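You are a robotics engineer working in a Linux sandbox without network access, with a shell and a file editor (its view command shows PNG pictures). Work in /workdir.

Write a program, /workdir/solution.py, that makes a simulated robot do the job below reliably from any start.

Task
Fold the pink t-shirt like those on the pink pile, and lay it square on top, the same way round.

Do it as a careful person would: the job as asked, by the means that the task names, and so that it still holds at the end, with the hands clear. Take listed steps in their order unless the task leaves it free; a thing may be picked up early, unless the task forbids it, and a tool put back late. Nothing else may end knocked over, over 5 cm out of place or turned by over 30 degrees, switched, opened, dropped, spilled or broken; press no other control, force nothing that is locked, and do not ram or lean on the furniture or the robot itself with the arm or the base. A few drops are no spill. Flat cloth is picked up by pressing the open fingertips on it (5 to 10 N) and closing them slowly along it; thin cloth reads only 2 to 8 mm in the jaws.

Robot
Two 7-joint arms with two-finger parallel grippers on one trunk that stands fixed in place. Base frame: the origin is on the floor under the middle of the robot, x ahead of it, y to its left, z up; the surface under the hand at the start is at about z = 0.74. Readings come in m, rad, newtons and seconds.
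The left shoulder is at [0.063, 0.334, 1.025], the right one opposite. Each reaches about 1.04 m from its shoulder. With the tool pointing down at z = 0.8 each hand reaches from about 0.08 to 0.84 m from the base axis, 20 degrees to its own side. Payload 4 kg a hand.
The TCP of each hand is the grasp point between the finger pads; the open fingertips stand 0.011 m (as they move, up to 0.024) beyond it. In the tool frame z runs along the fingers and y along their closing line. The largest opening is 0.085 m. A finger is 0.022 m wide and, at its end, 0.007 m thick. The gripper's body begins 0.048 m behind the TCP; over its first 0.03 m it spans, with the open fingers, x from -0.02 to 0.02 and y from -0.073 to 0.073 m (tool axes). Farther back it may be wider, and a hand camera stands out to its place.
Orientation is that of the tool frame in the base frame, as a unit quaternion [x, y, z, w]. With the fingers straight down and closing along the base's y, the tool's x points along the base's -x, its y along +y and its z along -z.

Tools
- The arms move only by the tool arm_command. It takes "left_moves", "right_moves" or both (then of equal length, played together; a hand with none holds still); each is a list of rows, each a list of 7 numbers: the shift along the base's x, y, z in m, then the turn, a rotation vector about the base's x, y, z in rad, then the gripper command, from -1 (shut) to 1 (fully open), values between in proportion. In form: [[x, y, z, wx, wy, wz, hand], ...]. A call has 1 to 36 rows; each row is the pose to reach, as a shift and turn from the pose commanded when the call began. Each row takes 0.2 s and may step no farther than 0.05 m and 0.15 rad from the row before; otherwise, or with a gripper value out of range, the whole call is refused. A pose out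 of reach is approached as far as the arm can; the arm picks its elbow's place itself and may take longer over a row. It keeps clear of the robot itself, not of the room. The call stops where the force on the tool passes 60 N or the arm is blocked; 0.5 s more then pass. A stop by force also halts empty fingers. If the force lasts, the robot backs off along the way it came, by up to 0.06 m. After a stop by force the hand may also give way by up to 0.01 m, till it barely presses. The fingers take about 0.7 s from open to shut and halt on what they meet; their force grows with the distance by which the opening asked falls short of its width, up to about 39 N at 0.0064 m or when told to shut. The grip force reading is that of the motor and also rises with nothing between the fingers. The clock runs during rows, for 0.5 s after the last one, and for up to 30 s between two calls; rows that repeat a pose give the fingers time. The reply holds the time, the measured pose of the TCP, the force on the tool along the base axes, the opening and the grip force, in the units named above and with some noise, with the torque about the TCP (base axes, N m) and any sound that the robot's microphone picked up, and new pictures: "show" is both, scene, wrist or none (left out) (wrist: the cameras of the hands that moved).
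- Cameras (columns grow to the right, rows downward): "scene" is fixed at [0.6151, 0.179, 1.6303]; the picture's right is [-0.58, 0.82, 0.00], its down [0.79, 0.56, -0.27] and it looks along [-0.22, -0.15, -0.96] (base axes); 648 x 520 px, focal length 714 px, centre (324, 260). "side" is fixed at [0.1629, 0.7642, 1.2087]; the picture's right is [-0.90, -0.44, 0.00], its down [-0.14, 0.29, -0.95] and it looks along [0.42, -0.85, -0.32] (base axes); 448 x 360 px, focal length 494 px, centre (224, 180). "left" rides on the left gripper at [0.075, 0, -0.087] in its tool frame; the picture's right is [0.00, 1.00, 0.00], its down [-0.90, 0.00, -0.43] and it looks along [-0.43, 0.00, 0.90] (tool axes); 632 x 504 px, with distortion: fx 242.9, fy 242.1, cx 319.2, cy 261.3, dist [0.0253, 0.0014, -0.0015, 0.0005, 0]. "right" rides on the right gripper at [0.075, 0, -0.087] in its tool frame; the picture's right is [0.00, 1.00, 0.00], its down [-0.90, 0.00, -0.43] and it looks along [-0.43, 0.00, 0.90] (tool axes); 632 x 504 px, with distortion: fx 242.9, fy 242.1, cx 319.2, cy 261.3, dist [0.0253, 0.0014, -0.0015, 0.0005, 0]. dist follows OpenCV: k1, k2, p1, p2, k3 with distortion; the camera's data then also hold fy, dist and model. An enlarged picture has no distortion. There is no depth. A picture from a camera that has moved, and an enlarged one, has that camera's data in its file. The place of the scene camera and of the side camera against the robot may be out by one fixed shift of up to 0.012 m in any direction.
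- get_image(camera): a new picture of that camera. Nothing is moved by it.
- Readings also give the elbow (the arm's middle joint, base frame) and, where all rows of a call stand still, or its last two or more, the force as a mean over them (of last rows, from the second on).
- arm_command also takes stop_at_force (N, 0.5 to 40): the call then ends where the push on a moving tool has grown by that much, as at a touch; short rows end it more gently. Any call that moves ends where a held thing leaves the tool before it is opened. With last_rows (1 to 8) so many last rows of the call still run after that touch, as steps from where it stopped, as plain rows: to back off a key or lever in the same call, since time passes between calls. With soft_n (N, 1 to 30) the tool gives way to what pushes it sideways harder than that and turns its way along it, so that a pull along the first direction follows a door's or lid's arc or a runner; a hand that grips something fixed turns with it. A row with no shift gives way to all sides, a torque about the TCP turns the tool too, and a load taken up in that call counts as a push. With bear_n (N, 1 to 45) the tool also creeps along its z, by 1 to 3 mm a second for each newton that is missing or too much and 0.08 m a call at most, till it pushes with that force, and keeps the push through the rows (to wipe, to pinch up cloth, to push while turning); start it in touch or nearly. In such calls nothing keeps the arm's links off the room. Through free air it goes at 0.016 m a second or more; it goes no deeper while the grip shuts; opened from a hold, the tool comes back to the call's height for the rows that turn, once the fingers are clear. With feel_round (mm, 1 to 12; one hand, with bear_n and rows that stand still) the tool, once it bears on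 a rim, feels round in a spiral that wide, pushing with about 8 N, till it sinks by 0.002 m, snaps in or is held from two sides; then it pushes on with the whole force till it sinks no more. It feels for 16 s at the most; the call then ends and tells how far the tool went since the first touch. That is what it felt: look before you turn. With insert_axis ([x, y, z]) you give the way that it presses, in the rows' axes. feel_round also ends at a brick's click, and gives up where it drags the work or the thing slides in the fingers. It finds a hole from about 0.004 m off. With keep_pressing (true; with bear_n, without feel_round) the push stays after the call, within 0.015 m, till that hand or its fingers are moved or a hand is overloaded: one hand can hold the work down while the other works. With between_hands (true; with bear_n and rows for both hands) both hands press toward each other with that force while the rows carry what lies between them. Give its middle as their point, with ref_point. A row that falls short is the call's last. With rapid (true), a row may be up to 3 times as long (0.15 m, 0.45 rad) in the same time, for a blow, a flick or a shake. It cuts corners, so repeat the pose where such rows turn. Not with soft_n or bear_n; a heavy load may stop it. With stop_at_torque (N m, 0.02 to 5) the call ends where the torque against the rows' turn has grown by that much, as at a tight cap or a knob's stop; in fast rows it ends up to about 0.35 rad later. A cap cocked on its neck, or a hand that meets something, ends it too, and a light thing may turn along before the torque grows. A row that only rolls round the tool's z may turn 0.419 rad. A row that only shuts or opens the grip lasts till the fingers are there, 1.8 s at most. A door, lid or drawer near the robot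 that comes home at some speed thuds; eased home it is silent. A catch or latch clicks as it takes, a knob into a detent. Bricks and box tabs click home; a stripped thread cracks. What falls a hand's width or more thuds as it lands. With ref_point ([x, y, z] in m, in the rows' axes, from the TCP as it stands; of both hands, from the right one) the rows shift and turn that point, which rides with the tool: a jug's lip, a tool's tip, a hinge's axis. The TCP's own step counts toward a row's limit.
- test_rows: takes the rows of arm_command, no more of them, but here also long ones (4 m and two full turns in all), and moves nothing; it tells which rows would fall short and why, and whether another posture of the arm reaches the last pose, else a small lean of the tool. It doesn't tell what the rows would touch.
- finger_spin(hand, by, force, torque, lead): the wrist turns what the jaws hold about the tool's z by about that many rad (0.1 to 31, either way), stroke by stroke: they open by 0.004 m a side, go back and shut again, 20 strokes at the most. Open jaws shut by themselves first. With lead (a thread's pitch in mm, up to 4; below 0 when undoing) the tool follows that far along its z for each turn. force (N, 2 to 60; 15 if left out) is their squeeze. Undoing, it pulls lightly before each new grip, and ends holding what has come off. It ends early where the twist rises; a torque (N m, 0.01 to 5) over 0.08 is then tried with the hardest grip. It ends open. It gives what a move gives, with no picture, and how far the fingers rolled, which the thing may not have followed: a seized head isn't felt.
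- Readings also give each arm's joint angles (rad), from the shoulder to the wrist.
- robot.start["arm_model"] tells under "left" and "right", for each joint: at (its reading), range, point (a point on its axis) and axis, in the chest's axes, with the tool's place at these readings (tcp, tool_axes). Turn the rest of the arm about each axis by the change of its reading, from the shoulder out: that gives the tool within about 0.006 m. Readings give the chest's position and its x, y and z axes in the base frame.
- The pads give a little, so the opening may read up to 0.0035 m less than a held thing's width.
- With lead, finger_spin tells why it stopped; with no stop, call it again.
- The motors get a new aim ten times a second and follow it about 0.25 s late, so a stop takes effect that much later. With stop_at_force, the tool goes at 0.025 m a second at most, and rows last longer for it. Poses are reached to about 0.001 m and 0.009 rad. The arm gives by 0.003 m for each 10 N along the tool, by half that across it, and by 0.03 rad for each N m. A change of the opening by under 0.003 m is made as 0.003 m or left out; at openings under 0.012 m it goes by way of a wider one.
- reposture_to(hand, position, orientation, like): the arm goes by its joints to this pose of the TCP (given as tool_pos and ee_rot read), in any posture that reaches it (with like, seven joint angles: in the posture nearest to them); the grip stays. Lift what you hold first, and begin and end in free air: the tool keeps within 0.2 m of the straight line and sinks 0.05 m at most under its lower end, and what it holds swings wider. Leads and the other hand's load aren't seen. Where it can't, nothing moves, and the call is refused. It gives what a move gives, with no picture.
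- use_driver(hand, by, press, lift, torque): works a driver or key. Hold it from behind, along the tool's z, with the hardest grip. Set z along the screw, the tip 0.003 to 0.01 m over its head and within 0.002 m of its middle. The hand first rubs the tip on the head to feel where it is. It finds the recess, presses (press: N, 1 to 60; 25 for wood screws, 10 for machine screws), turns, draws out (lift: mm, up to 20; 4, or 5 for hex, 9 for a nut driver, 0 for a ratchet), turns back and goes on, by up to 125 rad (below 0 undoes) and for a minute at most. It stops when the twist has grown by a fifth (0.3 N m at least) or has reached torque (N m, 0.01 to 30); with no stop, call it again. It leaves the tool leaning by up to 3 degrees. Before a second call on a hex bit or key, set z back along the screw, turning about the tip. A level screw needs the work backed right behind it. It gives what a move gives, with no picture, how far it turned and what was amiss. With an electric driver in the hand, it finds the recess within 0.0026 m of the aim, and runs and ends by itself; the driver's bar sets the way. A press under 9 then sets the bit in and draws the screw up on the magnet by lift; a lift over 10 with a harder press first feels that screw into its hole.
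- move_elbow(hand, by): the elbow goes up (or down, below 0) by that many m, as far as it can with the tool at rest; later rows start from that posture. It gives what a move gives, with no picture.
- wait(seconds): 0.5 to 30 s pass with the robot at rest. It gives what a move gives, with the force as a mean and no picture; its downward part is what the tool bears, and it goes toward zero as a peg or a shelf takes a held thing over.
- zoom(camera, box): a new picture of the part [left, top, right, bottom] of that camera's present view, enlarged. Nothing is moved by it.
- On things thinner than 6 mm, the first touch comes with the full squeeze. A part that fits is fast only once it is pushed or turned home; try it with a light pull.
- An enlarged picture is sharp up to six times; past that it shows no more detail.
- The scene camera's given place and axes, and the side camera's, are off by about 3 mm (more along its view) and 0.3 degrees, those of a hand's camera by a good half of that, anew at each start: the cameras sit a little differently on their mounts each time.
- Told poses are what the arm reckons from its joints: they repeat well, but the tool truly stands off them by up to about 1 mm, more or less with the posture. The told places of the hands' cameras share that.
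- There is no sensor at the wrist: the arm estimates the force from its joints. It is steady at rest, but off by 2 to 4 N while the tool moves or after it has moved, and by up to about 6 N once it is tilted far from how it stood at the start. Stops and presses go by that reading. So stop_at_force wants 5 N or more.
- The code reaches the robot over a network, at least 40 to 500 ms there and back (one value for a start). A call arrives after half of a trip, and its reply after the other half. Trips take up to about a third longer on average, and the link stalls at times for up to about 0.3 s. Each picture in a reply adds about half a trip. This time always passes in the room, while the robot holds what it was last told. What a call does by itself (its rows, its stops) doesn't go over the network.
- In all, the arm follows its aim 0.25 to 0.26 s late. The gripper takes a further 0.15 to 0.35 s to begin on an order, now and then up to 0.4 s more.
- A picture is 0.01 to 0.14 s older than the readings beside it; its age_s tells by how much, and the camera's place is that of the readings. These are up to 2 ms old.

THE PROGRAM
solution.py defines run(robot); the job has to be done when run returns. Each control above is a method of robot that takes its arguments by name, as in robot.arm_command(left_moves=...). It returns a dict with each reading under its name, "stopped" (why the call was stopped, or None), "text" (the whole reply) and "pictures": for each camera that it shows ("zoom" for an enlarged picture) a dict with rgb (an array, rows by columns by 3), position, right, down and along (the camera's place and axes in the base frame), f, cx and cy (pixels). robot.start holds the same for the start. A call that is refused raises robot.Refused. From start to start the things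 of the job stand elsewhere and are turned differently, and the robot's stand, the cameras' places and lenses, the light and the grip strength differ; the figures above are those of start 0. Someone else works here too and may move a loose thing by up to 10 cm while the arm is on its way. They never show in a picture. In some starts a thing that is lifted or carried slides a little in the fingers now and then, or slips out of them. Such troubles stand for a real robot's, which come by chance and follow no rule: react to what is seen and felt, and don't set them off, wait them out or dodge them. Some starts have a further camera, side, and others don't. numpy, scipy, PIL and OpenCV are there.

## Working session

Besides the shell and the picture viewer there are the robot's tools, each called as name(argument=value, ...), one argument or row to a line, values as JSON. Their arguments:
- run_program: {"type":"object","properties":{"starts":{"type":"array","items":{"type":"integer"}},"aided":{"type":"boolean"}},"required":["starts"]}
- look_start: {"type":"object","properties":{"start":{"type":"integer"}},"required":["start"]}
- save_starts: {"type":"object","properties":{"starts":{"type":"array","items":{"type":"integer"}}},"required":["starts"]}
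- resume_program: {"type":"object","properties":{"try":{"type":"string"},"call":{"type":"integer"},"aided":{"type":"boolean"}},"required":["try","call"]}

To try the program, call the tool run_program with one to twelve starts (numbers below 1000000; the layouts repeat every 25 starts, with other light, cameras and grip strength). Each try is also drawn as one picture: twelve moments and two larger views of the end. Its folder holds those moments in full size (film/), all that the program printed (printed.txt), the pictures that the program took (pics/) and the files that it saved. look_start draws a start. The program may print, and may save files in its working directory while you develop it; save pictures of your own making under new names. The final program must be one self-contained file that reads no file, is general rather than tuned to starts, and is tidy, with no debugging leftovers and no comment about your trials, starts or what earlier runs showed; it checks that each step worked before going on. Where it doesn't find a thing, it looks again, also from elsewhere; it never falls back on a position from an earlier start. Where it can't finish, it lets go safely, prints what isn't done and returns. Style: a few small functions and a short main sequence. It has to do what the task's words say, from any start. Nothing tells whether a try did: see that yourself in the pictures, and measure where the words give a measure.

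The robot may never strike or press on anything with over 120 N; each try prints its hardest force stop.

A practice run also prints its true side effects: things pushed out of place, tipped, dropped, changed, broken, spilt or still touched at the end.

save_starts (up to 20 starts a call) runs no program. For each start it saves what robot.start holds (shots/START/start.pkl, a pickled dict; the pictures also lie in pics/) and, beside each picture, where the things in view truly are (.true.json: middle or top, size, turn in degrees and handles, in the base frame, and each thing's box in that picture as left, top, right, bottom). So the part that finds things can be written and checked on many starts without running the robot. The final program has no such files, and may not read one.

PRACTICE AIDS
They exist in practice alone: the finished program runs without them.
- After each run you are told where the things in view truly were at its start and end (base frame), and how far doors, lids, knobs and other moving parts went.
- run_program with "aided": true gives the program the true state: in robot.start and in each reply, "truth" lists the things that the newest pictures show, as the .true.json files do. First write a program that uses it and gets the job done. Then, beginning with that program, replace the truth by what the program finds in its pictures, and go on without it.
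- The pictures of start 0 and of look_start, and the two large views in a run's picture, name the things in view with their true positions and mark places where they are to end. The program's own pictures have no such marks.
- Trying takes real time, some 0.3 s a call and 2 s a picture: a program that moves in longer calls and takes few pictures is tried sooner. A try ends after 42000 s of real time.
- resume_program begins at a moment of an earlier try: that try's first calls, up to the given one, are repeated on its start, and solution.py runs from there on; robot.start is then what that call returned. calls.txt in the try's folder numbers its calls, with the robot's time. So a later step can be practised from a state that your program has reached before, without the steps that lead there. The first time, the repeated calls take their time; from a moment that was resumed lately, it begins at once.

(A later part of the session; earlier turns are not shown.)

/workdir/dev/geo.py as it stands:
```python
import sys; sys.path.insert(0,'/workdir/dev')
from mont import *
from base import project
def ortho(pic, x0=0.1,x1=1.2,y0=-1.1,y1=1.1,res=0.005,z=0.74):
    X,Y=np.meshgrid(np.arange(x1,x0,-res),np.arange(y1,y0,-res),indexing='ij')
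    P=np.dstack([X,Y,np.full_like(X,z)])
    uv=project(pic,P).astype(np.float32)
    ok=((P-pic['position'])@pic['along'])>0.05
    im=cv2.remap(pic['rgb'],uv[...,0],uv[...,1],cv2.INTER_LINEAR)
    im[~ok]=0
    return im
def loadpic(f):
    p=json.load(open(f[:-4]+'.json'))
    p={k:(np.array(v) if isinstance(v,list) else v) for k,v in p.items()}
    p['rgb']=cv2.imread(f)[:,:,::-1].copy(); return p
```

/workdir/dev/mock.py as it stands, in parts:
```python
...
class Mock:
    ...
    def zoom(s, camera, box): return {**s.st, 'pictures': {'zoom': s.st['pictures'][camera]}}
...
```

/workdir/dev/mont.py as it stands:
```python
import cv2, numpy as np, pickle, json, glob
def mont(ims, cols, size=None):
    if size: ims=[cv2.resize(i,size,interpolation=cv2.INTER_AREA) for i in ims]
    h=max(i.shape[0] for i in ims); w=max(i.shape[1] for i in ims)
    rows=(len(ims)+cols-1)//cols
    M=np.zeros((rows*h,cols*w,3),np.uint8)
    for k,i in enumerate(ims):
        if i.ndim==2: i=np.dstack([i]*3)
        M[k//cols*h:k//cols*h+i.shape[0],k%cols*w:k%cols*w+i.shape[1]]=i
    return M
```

View /workdir/tmp/a.png

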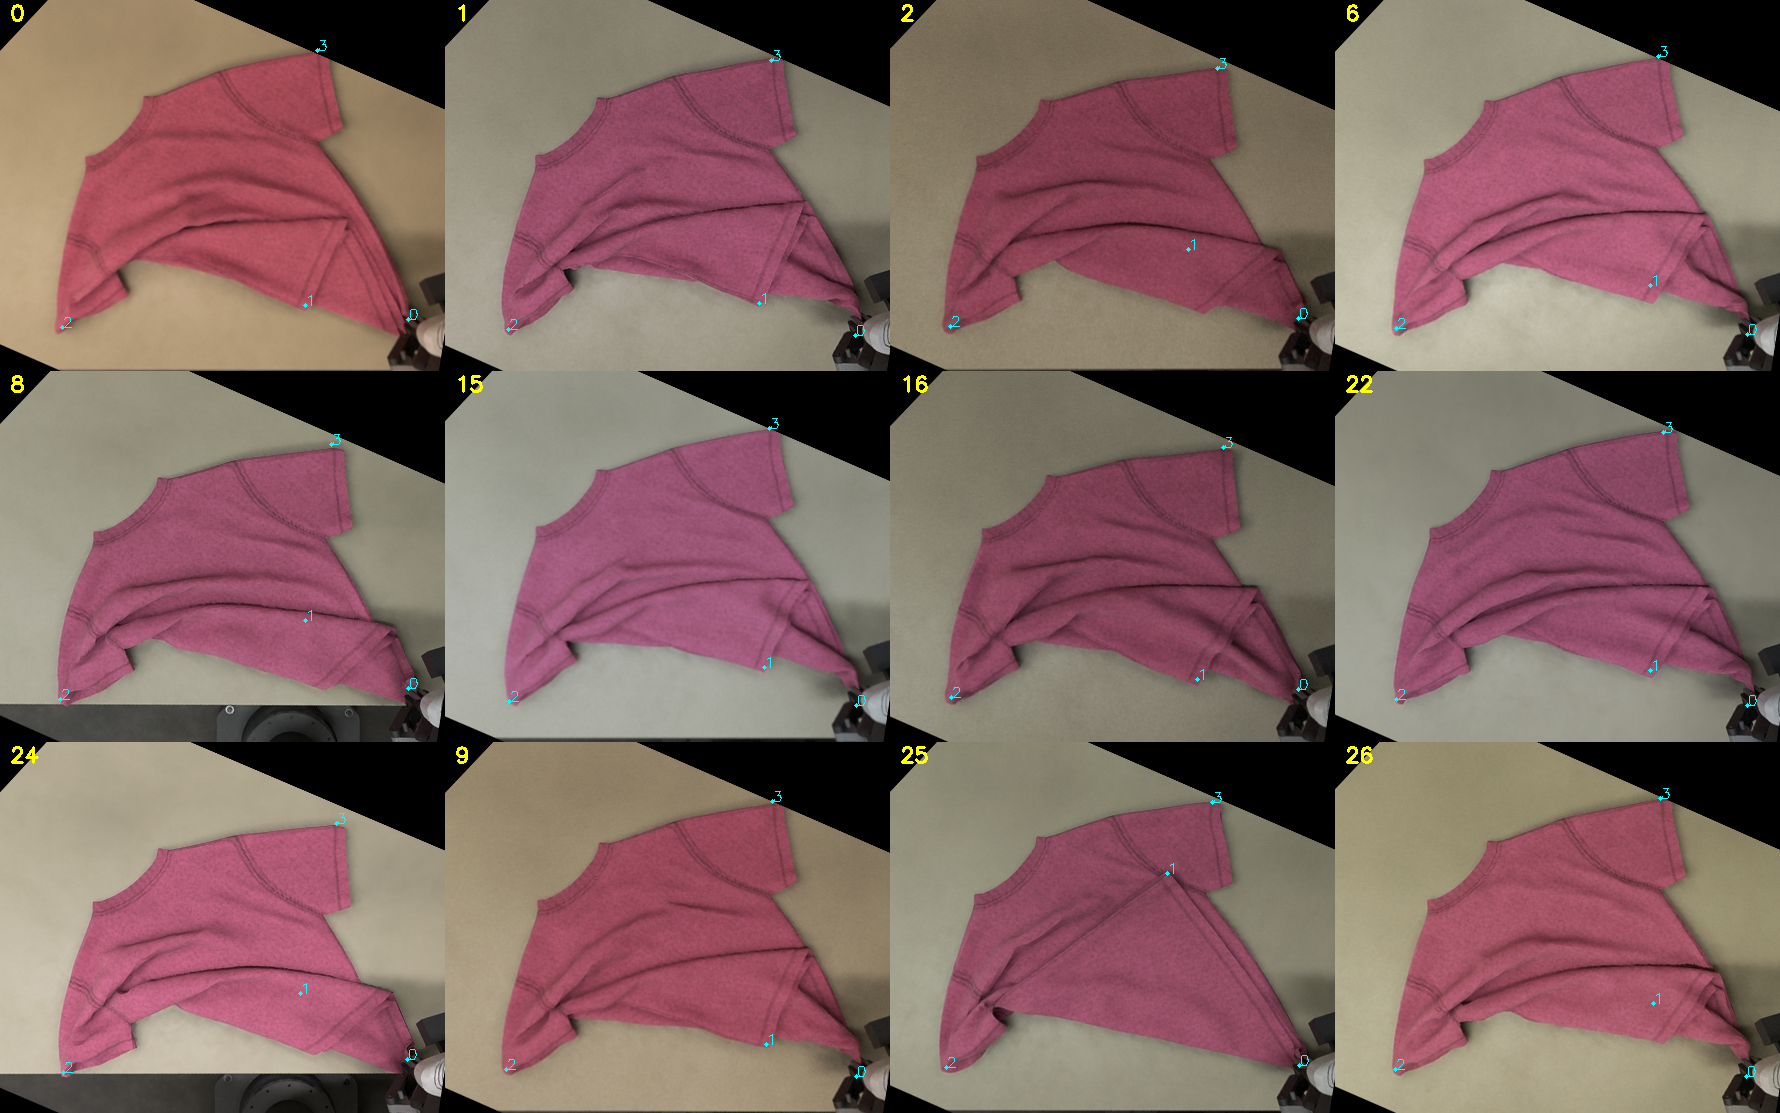

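View /workdir/tmp/b.png

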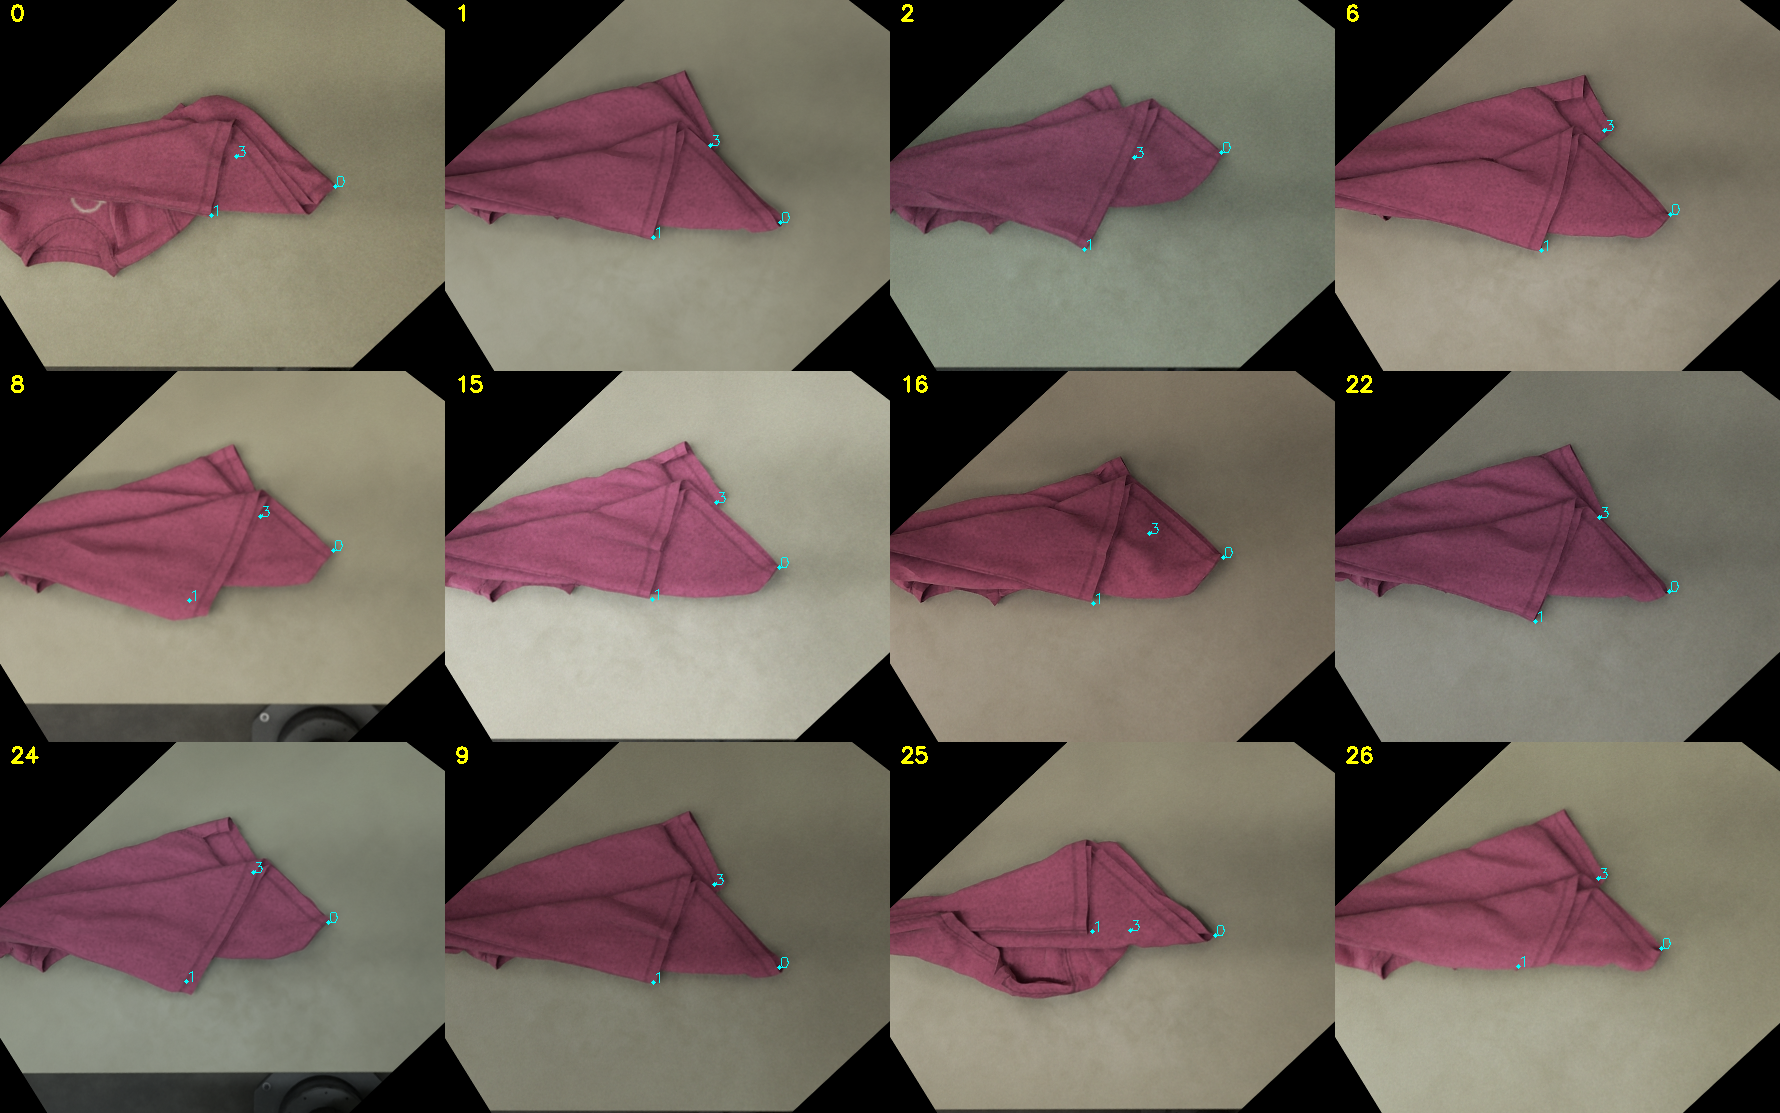

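```bash
cd /workdir; python3 - <<'E'
import sys; sys.path.insert(0,'dev')
from geo import *
ims=[]
for s,k,box in ((6,2,(0.33,0.93,-0.17,0.43)),(25,1,(0.3,0.9,-0.15,0.45))):
    fs=sorted(glob.glob(f'runs/005_start{s}/pics/*zoom.png'))
    o=ortho(loadpic(fs[k]),*box,res=0.0008,z=0.745)[:,:,::-1].copy()
    ims.append(o)
cv2.imwrite(f'tmp/a.png',mont(ims,2))
E
```

```text
(no output)
```

View /workdir/tmp/a.png

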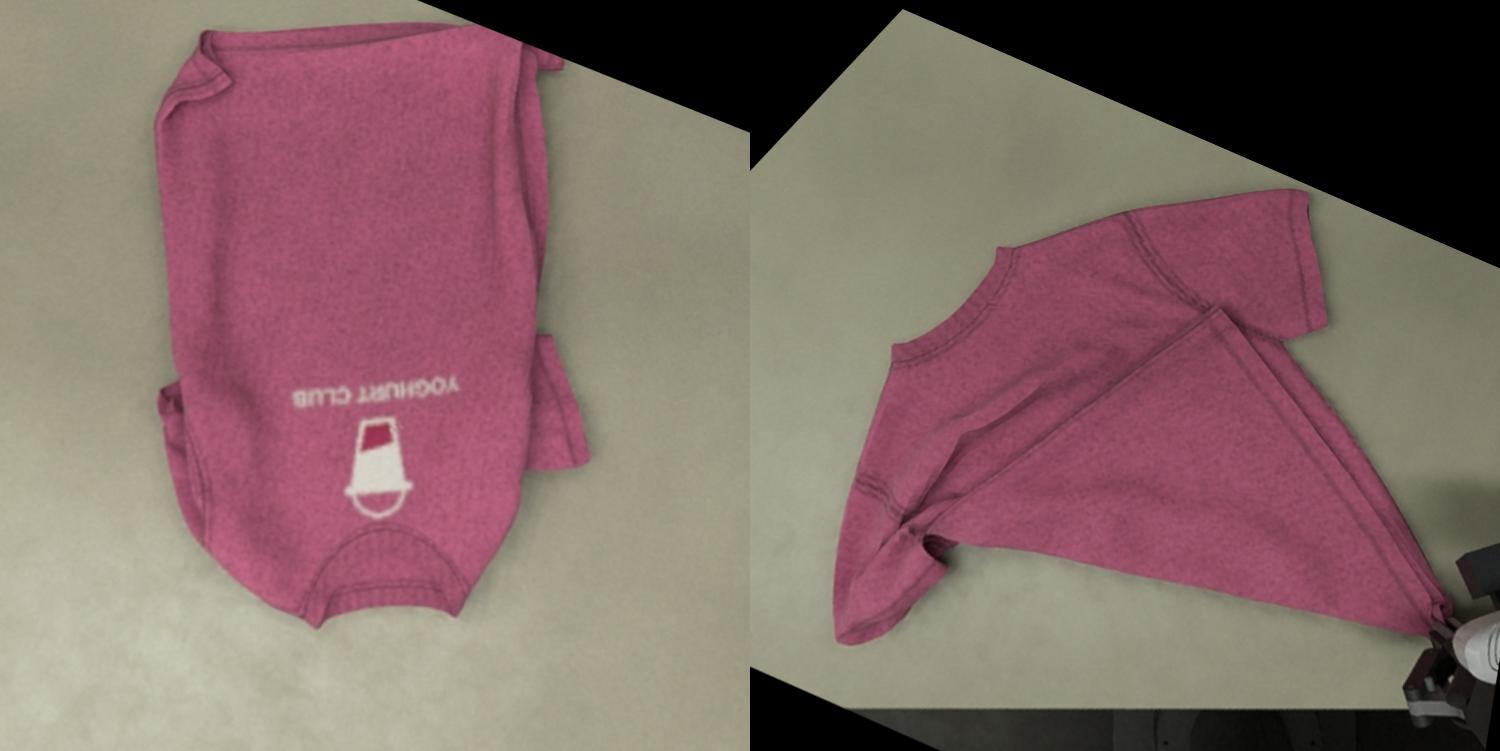

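```bash
cd /workdir
python3 - <<'E'
import sys; sys.path.insert(0,'dev')
from geo import *
ims=[]
for s in range(0,25,2):
    S=pickle.load(open(f'shots/{s}/start.pkl','rb'))
    for c in ('left','right'):
        im=S['pictures'][c]['rgb'].astype(np.float32)
        r,g,b=cv2.split(cv2.GaussianBlur(im,(0,0),1))
        f=(r+b-2*g)/(r+g+b+30)
        m=f>0.12
        m=cv2.erode(m.astype(np.uint8),np.ones((7,7)))>0
        far=cv2.dilate((f>0.12).astype(np.uint8),np.ones((9,9)))==0
        print(s,c,np.round(np.percentile(f[m],[5,50]),2) if m.any() else '',np.round(np.percentile(f[far&(r>60)],[50,99.9]),2), np.round(np.median(im[m],0)) if m.any() else '',end=' | ')
    print()
E
```

```text
0 left [0.25 0.27] [-0.02  0.03] [162.  78.  88.] | 0 right [0.24 0.26] [-0.04 -0.  ] [153.  79.  96.] | 
2 left [0.24 0.26] [-0.03  0.02] [135.  66.  81.] | 2 right [0.21 0.25] [-0.06 -0.02] [118.  66.  87.] | 
4 left [0.23 0.25] [-0.01  0.03] [175.  90. 104.] | 4 right [0.24 0.27] [-0.03 -0.  ] [148.  70.  83.] | 
6 left [0.22 0.25] [-0.03  0.  ] [202. 112. 142.] | 6 right [0.23 0.27] [-0.03  0.  ] [168.  86. 112.] | 
8 left [0.23 0.25] [-0.03  0.01] [148.  81. 104.] | 8 right [0.21 0.26] [-0.04 -0.01] [155.  81. 102.] | 
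10 left [0.24 0.26] [-0.04 -0.  ] [155.  81. 101.] | 10 right [0.22 0.27] [-0.05 -0.01] [132.  66.  84.] | 
12 left [0.22 0.25] [-0.03  0.01] [153.  86. 109.] | 12 right [0.24 0.27] [-0.03  0.  ] [142.  73.  94.] | 
14 left [0.23 0.26] [-0.03  0.01] [163.  85. 104.] | 14 right [0.24 0.27] [-0.02  0.  ] [157.  77.  96.] | 
16 left [0.23 0.26] [-0.03  0.01] [149.  80. 102.] | 16 right [0.24 0.28] [-0.02  0.01] [139.  68.  89.] | 
18 left [0.21 0.25] [-0.03  0.01] [185. 101. 119.] | 18 right [0.24 0.27] [-0.02  0.01] [151.  75.  95.] | 
20 left [0.24 0.26] [-0.02  0.02] [163.  85. 105.] | 20 right [0.24 0.27] [-0.03  0.01] [151.  77.  98.] | 
22 left [0.23 0.25] [-0.03  0.  ] [136.  75.  99.] | 22 right [0.24 0.27] [-0.03  0.  ] [123.  64.  88.] | 
24 left [0.24 0.26] [-0.02  0.02] [175.  93. 118.] | 24 right [0.21 0.25] [-0.05 -0.01] [133.  72.  97.] | 
```

```bash
cd /workdir; cat > dev/p_head.py <<'E'
"""Shake out the pink t-shirt, fold it like those on the pile and lay it on top."""
import cv2
import numpy as np
from scipy import ndimage, optimize
from scipy.spatial.transform import Rotation

HANDS = ('left', 'right')
OTHER = {'left': 'right', 'right': 'left'}
SIDE = {'left': 1.0, 'right': -1.0}
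SHOULDER = {h: np.array([0.063, 0.334 * SIDE[h], 1.025]) for h in HANDS}
UPPER_ARM, FOREARM, WRIST_TO_TCP = 0.421, 0.315, 0.31
OPEN, PINCH = 0.085, 0.04
TABLE = 0.74
UP = np.array([0.0, 0.0, 1.0])

# The top view's grid in the base frame.
CELL, ORIGIN, GRID = 0.002, np.array([0.1, -1.1]), (520, 1050)

# Half of the t-shirt's outline: across from its middle, and up from its collar.
PATTERN = np.array([(0, -0.019), (0.03, -0.014), (0.0575, 0), (0.067, -0.01), (0.15, -0.047), (0.21, -0.088),
                    (0.269, -0.136), (0.209, -0.2245), (0.168, -0.205), (0.165, -0.475), (0, -0.475)])
FOLDED = np.array([0.215, 0.244])


class Setback(Exception):
    """A step did not work out; the job goes on from a fresh look."""


def unit(v):
    return np.asarray(v, float) / (np.linalg.norm(v) + 1e-12)


def heading(a):
    return np.array([np.cos(a), np.sin(a)])


def angle(v):
    return np.arctan2(v[1], v[0])


def wrap(a, period=2 * np.pi):
    return (a + period / 2) % period - period / 2


def placed(frame, points):
    """Points given across and along a frame (x, y, heading), in the base frame."""
    along = heading(frame[2])
    return frame[:2] + np.asarray(points, float) @ np.array([[along[1], -along[0]], along])


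def within(frame, points):
    along = heading(frame[2])
    return (np.asarray(points, float) - frame[:2]) @ np.array([[along[1], -along[0]], along]).T


def both_halves(half):
    return np.vstack([half[::-1] * [-1, 1], half])


def spaced(corners, step):
    """Points along a chain of straight lines, and the normals to their left."""
    points, normals = [], []
    for a, b in zip(corners[:-1], corners[1:]):
        count = int(round(np.linalg.norm(b - a) / step))
        points += [a + (b - a) * (k + 0.5) / count for k in range(count)]
        normals += [heading(angle(b - a) + np.pi / 2)] * count
    return np.array(points), np.array(normals)


def rectangle(size):
    return np.array([(-1, 1), (1, 1), (1, -1), (-1, -1), (-1, 1)]) * size / 2

E
cat > dev/p_vision.py <<'E'

# ---------------------------------------------------------------- seeing

def to_cell(points):
    return (np.asarray(points) - ORIGIN) / CELL


def cells_of(mask):
    return np.argwhere(mask) * CELL + ORIGIN


def lookup(field, points):
    return ndimage.map_coordinates(field, np.moveaxis(to_cell(points), -1, 0), order=1, mode='nearest')


def polygon(corners):
    mask = np.zeros(GRID, np.uint8)
    return cv2.fillPoly(mask, [np.round(to_cell(corners)[:, ::-1] * 8).astype(np.int32)], 1, shift=3) > 0


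def depth_in(mask):
    """Distance to the mask's edge, positive inside."""
    inside, outside = (cv2.distanceTransform(m.astype(np.uint8), cv2.DIST_L2, 5) for m in (mask, ~mask))
    return np.where(mask, inside - 0.5, 0.5 - outside).clip(-500, 500) * CELL


def largest(mask):
    labels, count = ndimage.label(mask)
    return labels == 1 + np.argmax(np.bincount(labels.ravel())[1:]) if count else mask


def contour(mask):
    chains, _ = cv2.findContours(mask.astype(np.uint8), cv2.RETR_EXTERNAL, cv2.CHAIN_APPROX_NONE)
    return max(chains, key=len)[:, 0, ::-1] * CELL + ORIGIN


def area(mask):
    return mask.sum() * CELL ** 2


def from_above(picture, z):
    """A hand camera's picture laid on the plane at height z, and how well it shows each cell."""
    axes = np.array([picture['right'], picture['down'], picture['along']], np.float32)
    cells = np.moveaxis(np.indices(GRID), 0, -1) * CELL + ORIGIN
    rays = (np.dstack([cells, np.full(GRID, z)]) - picture['position']).astype(np.float32)
    x, y, depth = np.moveaxis(rays @ axes.T, -1, 0)
    x, y = (np.clip(v / np.maximum(depth, 1e-3), -3, 3) for v in (x, y))
    k1, k2, p1, p2, k3 = picture.get('dist', np.zeros(5))
    r2 = x * x + y * y
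    radial = 1 + r2 * (k1 + r2 * (k2 + r2 * k3))
    column = picture['cx'] + picture['f'] * (x * radial + 2 * p1 * x * y + p2 * (r2 + 2 * x * x))
    row = picture['cy'] + picture.get('fy', picture['f']) * (y * radial + p1 * (r2 + 2 * y * y) + 2 * p2 * x * y)
    clear_of_fingers = y < 0.13
    seen = (depth > 0.05) & (column > 2) & (column < picture['rgb'].shape[1] - 3) & (row > 2) & clear_of_fingers
    rgb = cv2.remap(picture['rgb'].astype(np.float32), column.astype(np.float32), row.astype(np.float32),
                    cv2.INTER_LINEAR)
    return cv2.GaussianBlur(rgb, (0, 0), 0.7), seen * np.abs(rays[..., 2]) / np.linalg.norm(rays, axis=2)


def pinkness(rgb):
    return (rgb[..., 0] + rgb[..., 2] - 2 * rgb[..., 1]) / (rgb.sum(axis=-1) + 30)


class View:
    """Where pink cloth lies, pieced together from pictures."""

    def __init__(self, pictures, z=TABLE + 0.005):
        best, self.pink = np.zeros(GRID), np.zeros(GRID, bool)
        for picture in pictures:
            rgb, quality = from_above(picture, z)
            self.pink = np.where(quality > best, pinkness(rgb) > 0.115, self.pink)
            best = np.maximum(best, quality)
        self.seen = best > 0
        self.cloth = ndimage.binary_opening(ndimage.binary_fill_holes(self.pink))
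        self.printed = self.cloth & ~self.pink


def find_table(pictures):
    """The convex patch of table colour around the pink things."""
    found = np.zeros(GRID, bool)
    for picture in pictures:
        rgb, quality = from_above(picture, TABLE)
        away = -depth_in(ndimage.binary_opening((pinkness(rgb) > 0.115) & (quality > 0), iterations=4))
        around = (away > 0.02) & (away < 0.05) & (quality > 0)
        if around.any():
            ratio = rgb / np.median(rgb[around], axis=0)
            alike = (ratio.min(axis=2) > 0.62) & (np.ptp(ratio, axis=2) < 0.16) & (quality > 0)
            found |= largest(ndimage.binary_opening(alike, iterations=4))
    if not found.any():
        raise Setback('the table is not in sight')
    return polygon(cv2.convexHull(cells_of(found).astype(np.float32))[:, 0])


def misfit(depth, points, normals):
    """How far each point of an outline lies from a cloth's edge that faces the same way."""
    return np.max([np.abs(lookup(depth, points + normals * by) + by) for by in (-0.008, 0.008)], axis=0)


def fit_outline(mask, corners, tolerance=0.012):
    """The frame that lays an outline best on the mask's edge, and the mean misfit there."""
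    depth = depth_in(mask)
    points, normals = spaced(corners, 0.008)

    def cost(frames, every=1):
        frames = np.atleast_2d(frames)
        turns = np.array([[np.sin(frames[:, 2]), -np.cos(frames[:, 2])], heading(frames[:, 2])])
        spots, faces = (np.einsum('pi,ijf->fpj', v[::every], turns) for v in (points, normals))
        return np.minimum(misfit(depth, spots + frames[:, None, :2], faces), tolerance).mean(axis=1)

    edge = np.vstack([chain[::3, 0, ::-1] for chain in cv2.findContours(
        mask.astype(np.uint8), cv2.RETR_EXTERNAL, cv2.CHAIN_APPROX_NONE)[0]]) * CELL + ORIGIN
    frames = np.vstack([np.c_[edge - placed(np.array([0, 0, turn]), anchor), np.full(len(edge), turn)]
                        for turn in np.radians(np.arange(0, 360, 6))
                        for anchor in points[[len(points) // 3, 2 * len(points) // 3]]])
    fits = [optimize.minimize(lambda f: cost(f)[0], frame, method='Nelder-Mead', options={
        'initial_simplex': frame + np.vstack([np.zeros(3), np.diag([0.005, 0.005, 0.05])]), 'xatol': 3e-4})
        for frame in frames[np.argsort(cost(frames, 3))[:8]]]
    best = min(fits, key=lambda fit: fit.fun)
    return np.array([*best.x[:2], wrap(best.x[2])]), best.fun


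def find_pile(view):
    """The frame of the pile's top, headed for its collar: the print's wide lettering lies away from that."""
    if area(view.cloth) < 0.03:
        raise Setback('the pile is not in sight')
    frame, error = fit_outline(view.cloth, rectangle(FOLDED), 0.02)
    across, along = within(frame, cells_of(view.printed & polygon(placed(frame, rectangle(FOLDED - 0.03))))).T
    if error > 0.012 or len(across) < 100:
        raise Setback('the pile is not in sight')
    if np.cov(np.abs(across), along)[0, 1] > 0:
        frame[2] = wrap(frame[2] + np.pi)
    return frame


def height_of_print(pictures, frame):
    """The height at which two pictures agree on the print inside a frame."""
    patch = polygon(placed(frame, rectangle(FOLDED - 0.05)))
    low, high = TABLE, TABLE + 0.1
    for _ in range(2):
        heights = np.linspace(low, high, 9)
        scores = [np.corrcoef([pinkness(from_above(p, z)[0][patch]) for p in pictures])[0, 1] for z in heights]
        z = heights[np.argmax(scores)]
        low, high = z - 0.01, z + 0.01
    return z


def protrusions(mask):
    """Tips that stand out of a heap with their headings, those with a narrow neck like a sleeve's first."""
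    edge = contour(mask)
    depth = depth_in(mask)
    body = depth_in(depth > 0.035) > -0.035
    labels, count = ndimage.label(mask & ~ndimage.binary_dilation(body, iterations=2))
    found = []
    for label in range(1, count + 1):
        part = cells_of(labels == label)
        if len(part) > 25:
            out = -lookup(depth_in(body), part) if body.any() else np.linalg.norm(part - edge.mean(axis=0), axis=1)
            tip, root = part[out > out.max() - 0.006].mean(axis=0), part[out < out.min() + 0.004].mean(axis=0)
            found.append((len(part) * CELL ** 2, tip, angle(tip - root)))
    return sorted(found, key=lambda f: -f[0])

E
cat > dev/t1.py <<'E'
import sys,time; sys.path.insert(0,'/workdir/dev')
from geo import loadpic, mont, pickle, json, glob
exec(open('/workdir/dev/p_head.py').read()+open('/workdir/dev/p_vision.py').read())
def show(pics,box,z=TABLE+0.005,scale=1.0):
    best=np.zeros(GRID); im=np.zeros(GRID+(3,),np.uint8)
    for p in pics:
        rgb,q=from_above(p,z); im[q>best]=rgb[q>best][:,::-1]; best=np.maximum(best,q)
    a=to_cell([box[0],box[2]]).astype(int); b=to_cell([box[1],box[3]]).astype(int); a=np.maximum(a,0); b=np.minimum(b,GRID)
    im=cv2.resize(im[a[0]:b[0],a[1]:b[1]][::-1,::-1],None,fx=scale,fy=scale,interpolation=cv2.INTER_CUBIC if scale>1 else cv2.INTER_AREA)
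    px=lambda P:np.round(((b-0.5-to_cell(P))*scale-0.5)[...,::-1]).astype(np.int32)
    return im,px
def line(im,px,P,c=(255,255,0)): cv2.polylines(im,[px(P)],False,c,1,cv2.LINE_AA)
def label(im,t): cv2.putText(im,str(t),(4,16),0,0.5,(0,255,255),1,cv2.LINE_AA)
E
cat > dev/t2.py <<'E'
from t1 import *
ims=[]
for s in range(25):
    S=pickle.load(open(f'shots/{s}/start.pkl','rb')); pics=[S['pictures'][c] for c in HANDS]
    T=[t for f in glob.glob(f'shots/{s}/pics/*.true.json') for t in json.load(open(f))['things']]
    im,px=show(pics,(0.15,1.1,-1.05,0.95),scale=0.38)
    t0=time.time()
    line(im,px,contour(find_table(pics)),(0,255,0))
    v=View(pics,0.77)
    try:
        f=find_pile(v); line(im,px,placed(f,rectangle(FOLDED))); line(im,px,placed(f,[(0,0),(0,.15)]))
        m=largest(v.cloth&~polygon(placed(f,rectangle(FOLDED+0.05))))
        P=protrusions(m)
        sl=[t for t in T if 'own_corners' in t][0]['own_corners'][2]
        print(s,np.round(f,2),[(round(a*1e4),round(np.linalg.norm(p-sl[:2]),2)) for a,p,_ in P],round(time.time()-t0,1))
        cv2.circle(im,px(P[0][1]),3,(255,0,0),-1)
    except Setback as e: print(s,e)
    label(im,s); ims.append(im)
cv2.imwrite('tmp/a.png',mont(ims,5))
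E
python3 dev/t2.py | sed 's/np.float64//g'
```

```text
0 [ 0.54 -0.28  3.04] [(13, (0.16)), (11, (0.01)), (3, (0.14)), (2, (0.08))] 0.5
1 [ 0.43 -0.41  0.35] [(10, (0.01)), (7, (0.23)), (4, (0.16))] 0.5
2 [ 0.62 -0.38  0.33] [(12, (0.23)), (12, (0.01)), (7, (0.15))] 0.5
3 [ 0.47 -0.47 -0.01] [(10, (0.23)), (6, (0.17)), (5, (0.09))] 0.4
4 [ 0.62 -0.76  0.16] [(9, (0.22)), (8, (0.02)), (2, (0.21))] 0.5
5 the pile is not in sight
6 [ 0.54 -0.4  -0.28] [(10, (0.0)), (9, (0.23)), (5, (0.17)), (1, (0.21))] 0.5
7 [ 0.46 -0.21 -0.27] [(10, (0.01)), (10, (0.23)), (6, (0.16)), (1, (0.21))] 0.5
8 the pile is not in sight
9 [ 0.51 -0.33  0.16] [(11, (0.01)), (9, (0.23)), (2, (0.15))] 0.5
10 [ 0.45 -0.21  0.23] [(9, (0.01)), (8, (0.23)), (3, (0.15)), (2, (0.21))] 0.5
11 [ 0.5  -0.2  -0.13] [(10, (0.01)), (6, (0.23)), (4, (0.16))] 0.5
12 [ 0.54 -0.2   2.59] [(12, (0.23)), (11, (0.01)), (3, (0.14)), (3, (0.22)), (2, (0.22))] 0.5
13 [ 0.54 -0.26 -0.14] [(10, (0.22)), (8, (0.03)), (1, (0.16)), (1, (0.2))] 0.5
14 [ 0.58 -0.22 -0.31] [(13, (0.23)), (9, (0.01)), (4, (0.15))] 0.5
15 [ 0.57 -0.34 -0.53] [(9, (0.01)), (8, (0.23)), (1, (0.14))] 0.5
16 [ 0.53 -0.36  0.37] [(11, (0.23)), (9, (0.0)), (5, (0.16)), (2, (0.21)), (1, (0.06))] 0.5
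17 [ 0.5  -0.29  0.42] [(8, (0.22)), (8, (0.16)), (7, (0.01)), (5, (0.03))] 0.5
18 the pile is not in sight
19 [ 0.52 -0.15  0.22] [(12, (0.01)), (9, (0.23)), (3, (0.22)), (3, (0.14))] 0.5
20 [ 0.59 -0.22  0.43] [(12, (0.01)), (11, (0.22)), (5, (0.15)), (5, (0.04)), (2, (0.22))] 0.5
21 [ 0.4  -0.79  0.15] [(9, (0.22)), (7, (0.02)), (2, (0.16)), (1, (0.21))] 0.5
22 [ 0.6  -0.41  0.57] [(11, (0.22)), (11, (0.01)), (3, (0.15)), (2, (0.05)), (1, (0.21))] 0.5
23 [ 0.52 -0.28 -0.  ] [(13, (0.01)), (10, (0.23)), (5, (0.23)), (2, (0.12))] 0.5
24 [ 0.49 -0.34 -0.  ] [(53, (0.01)), (8, (0.23))] 0.4
```

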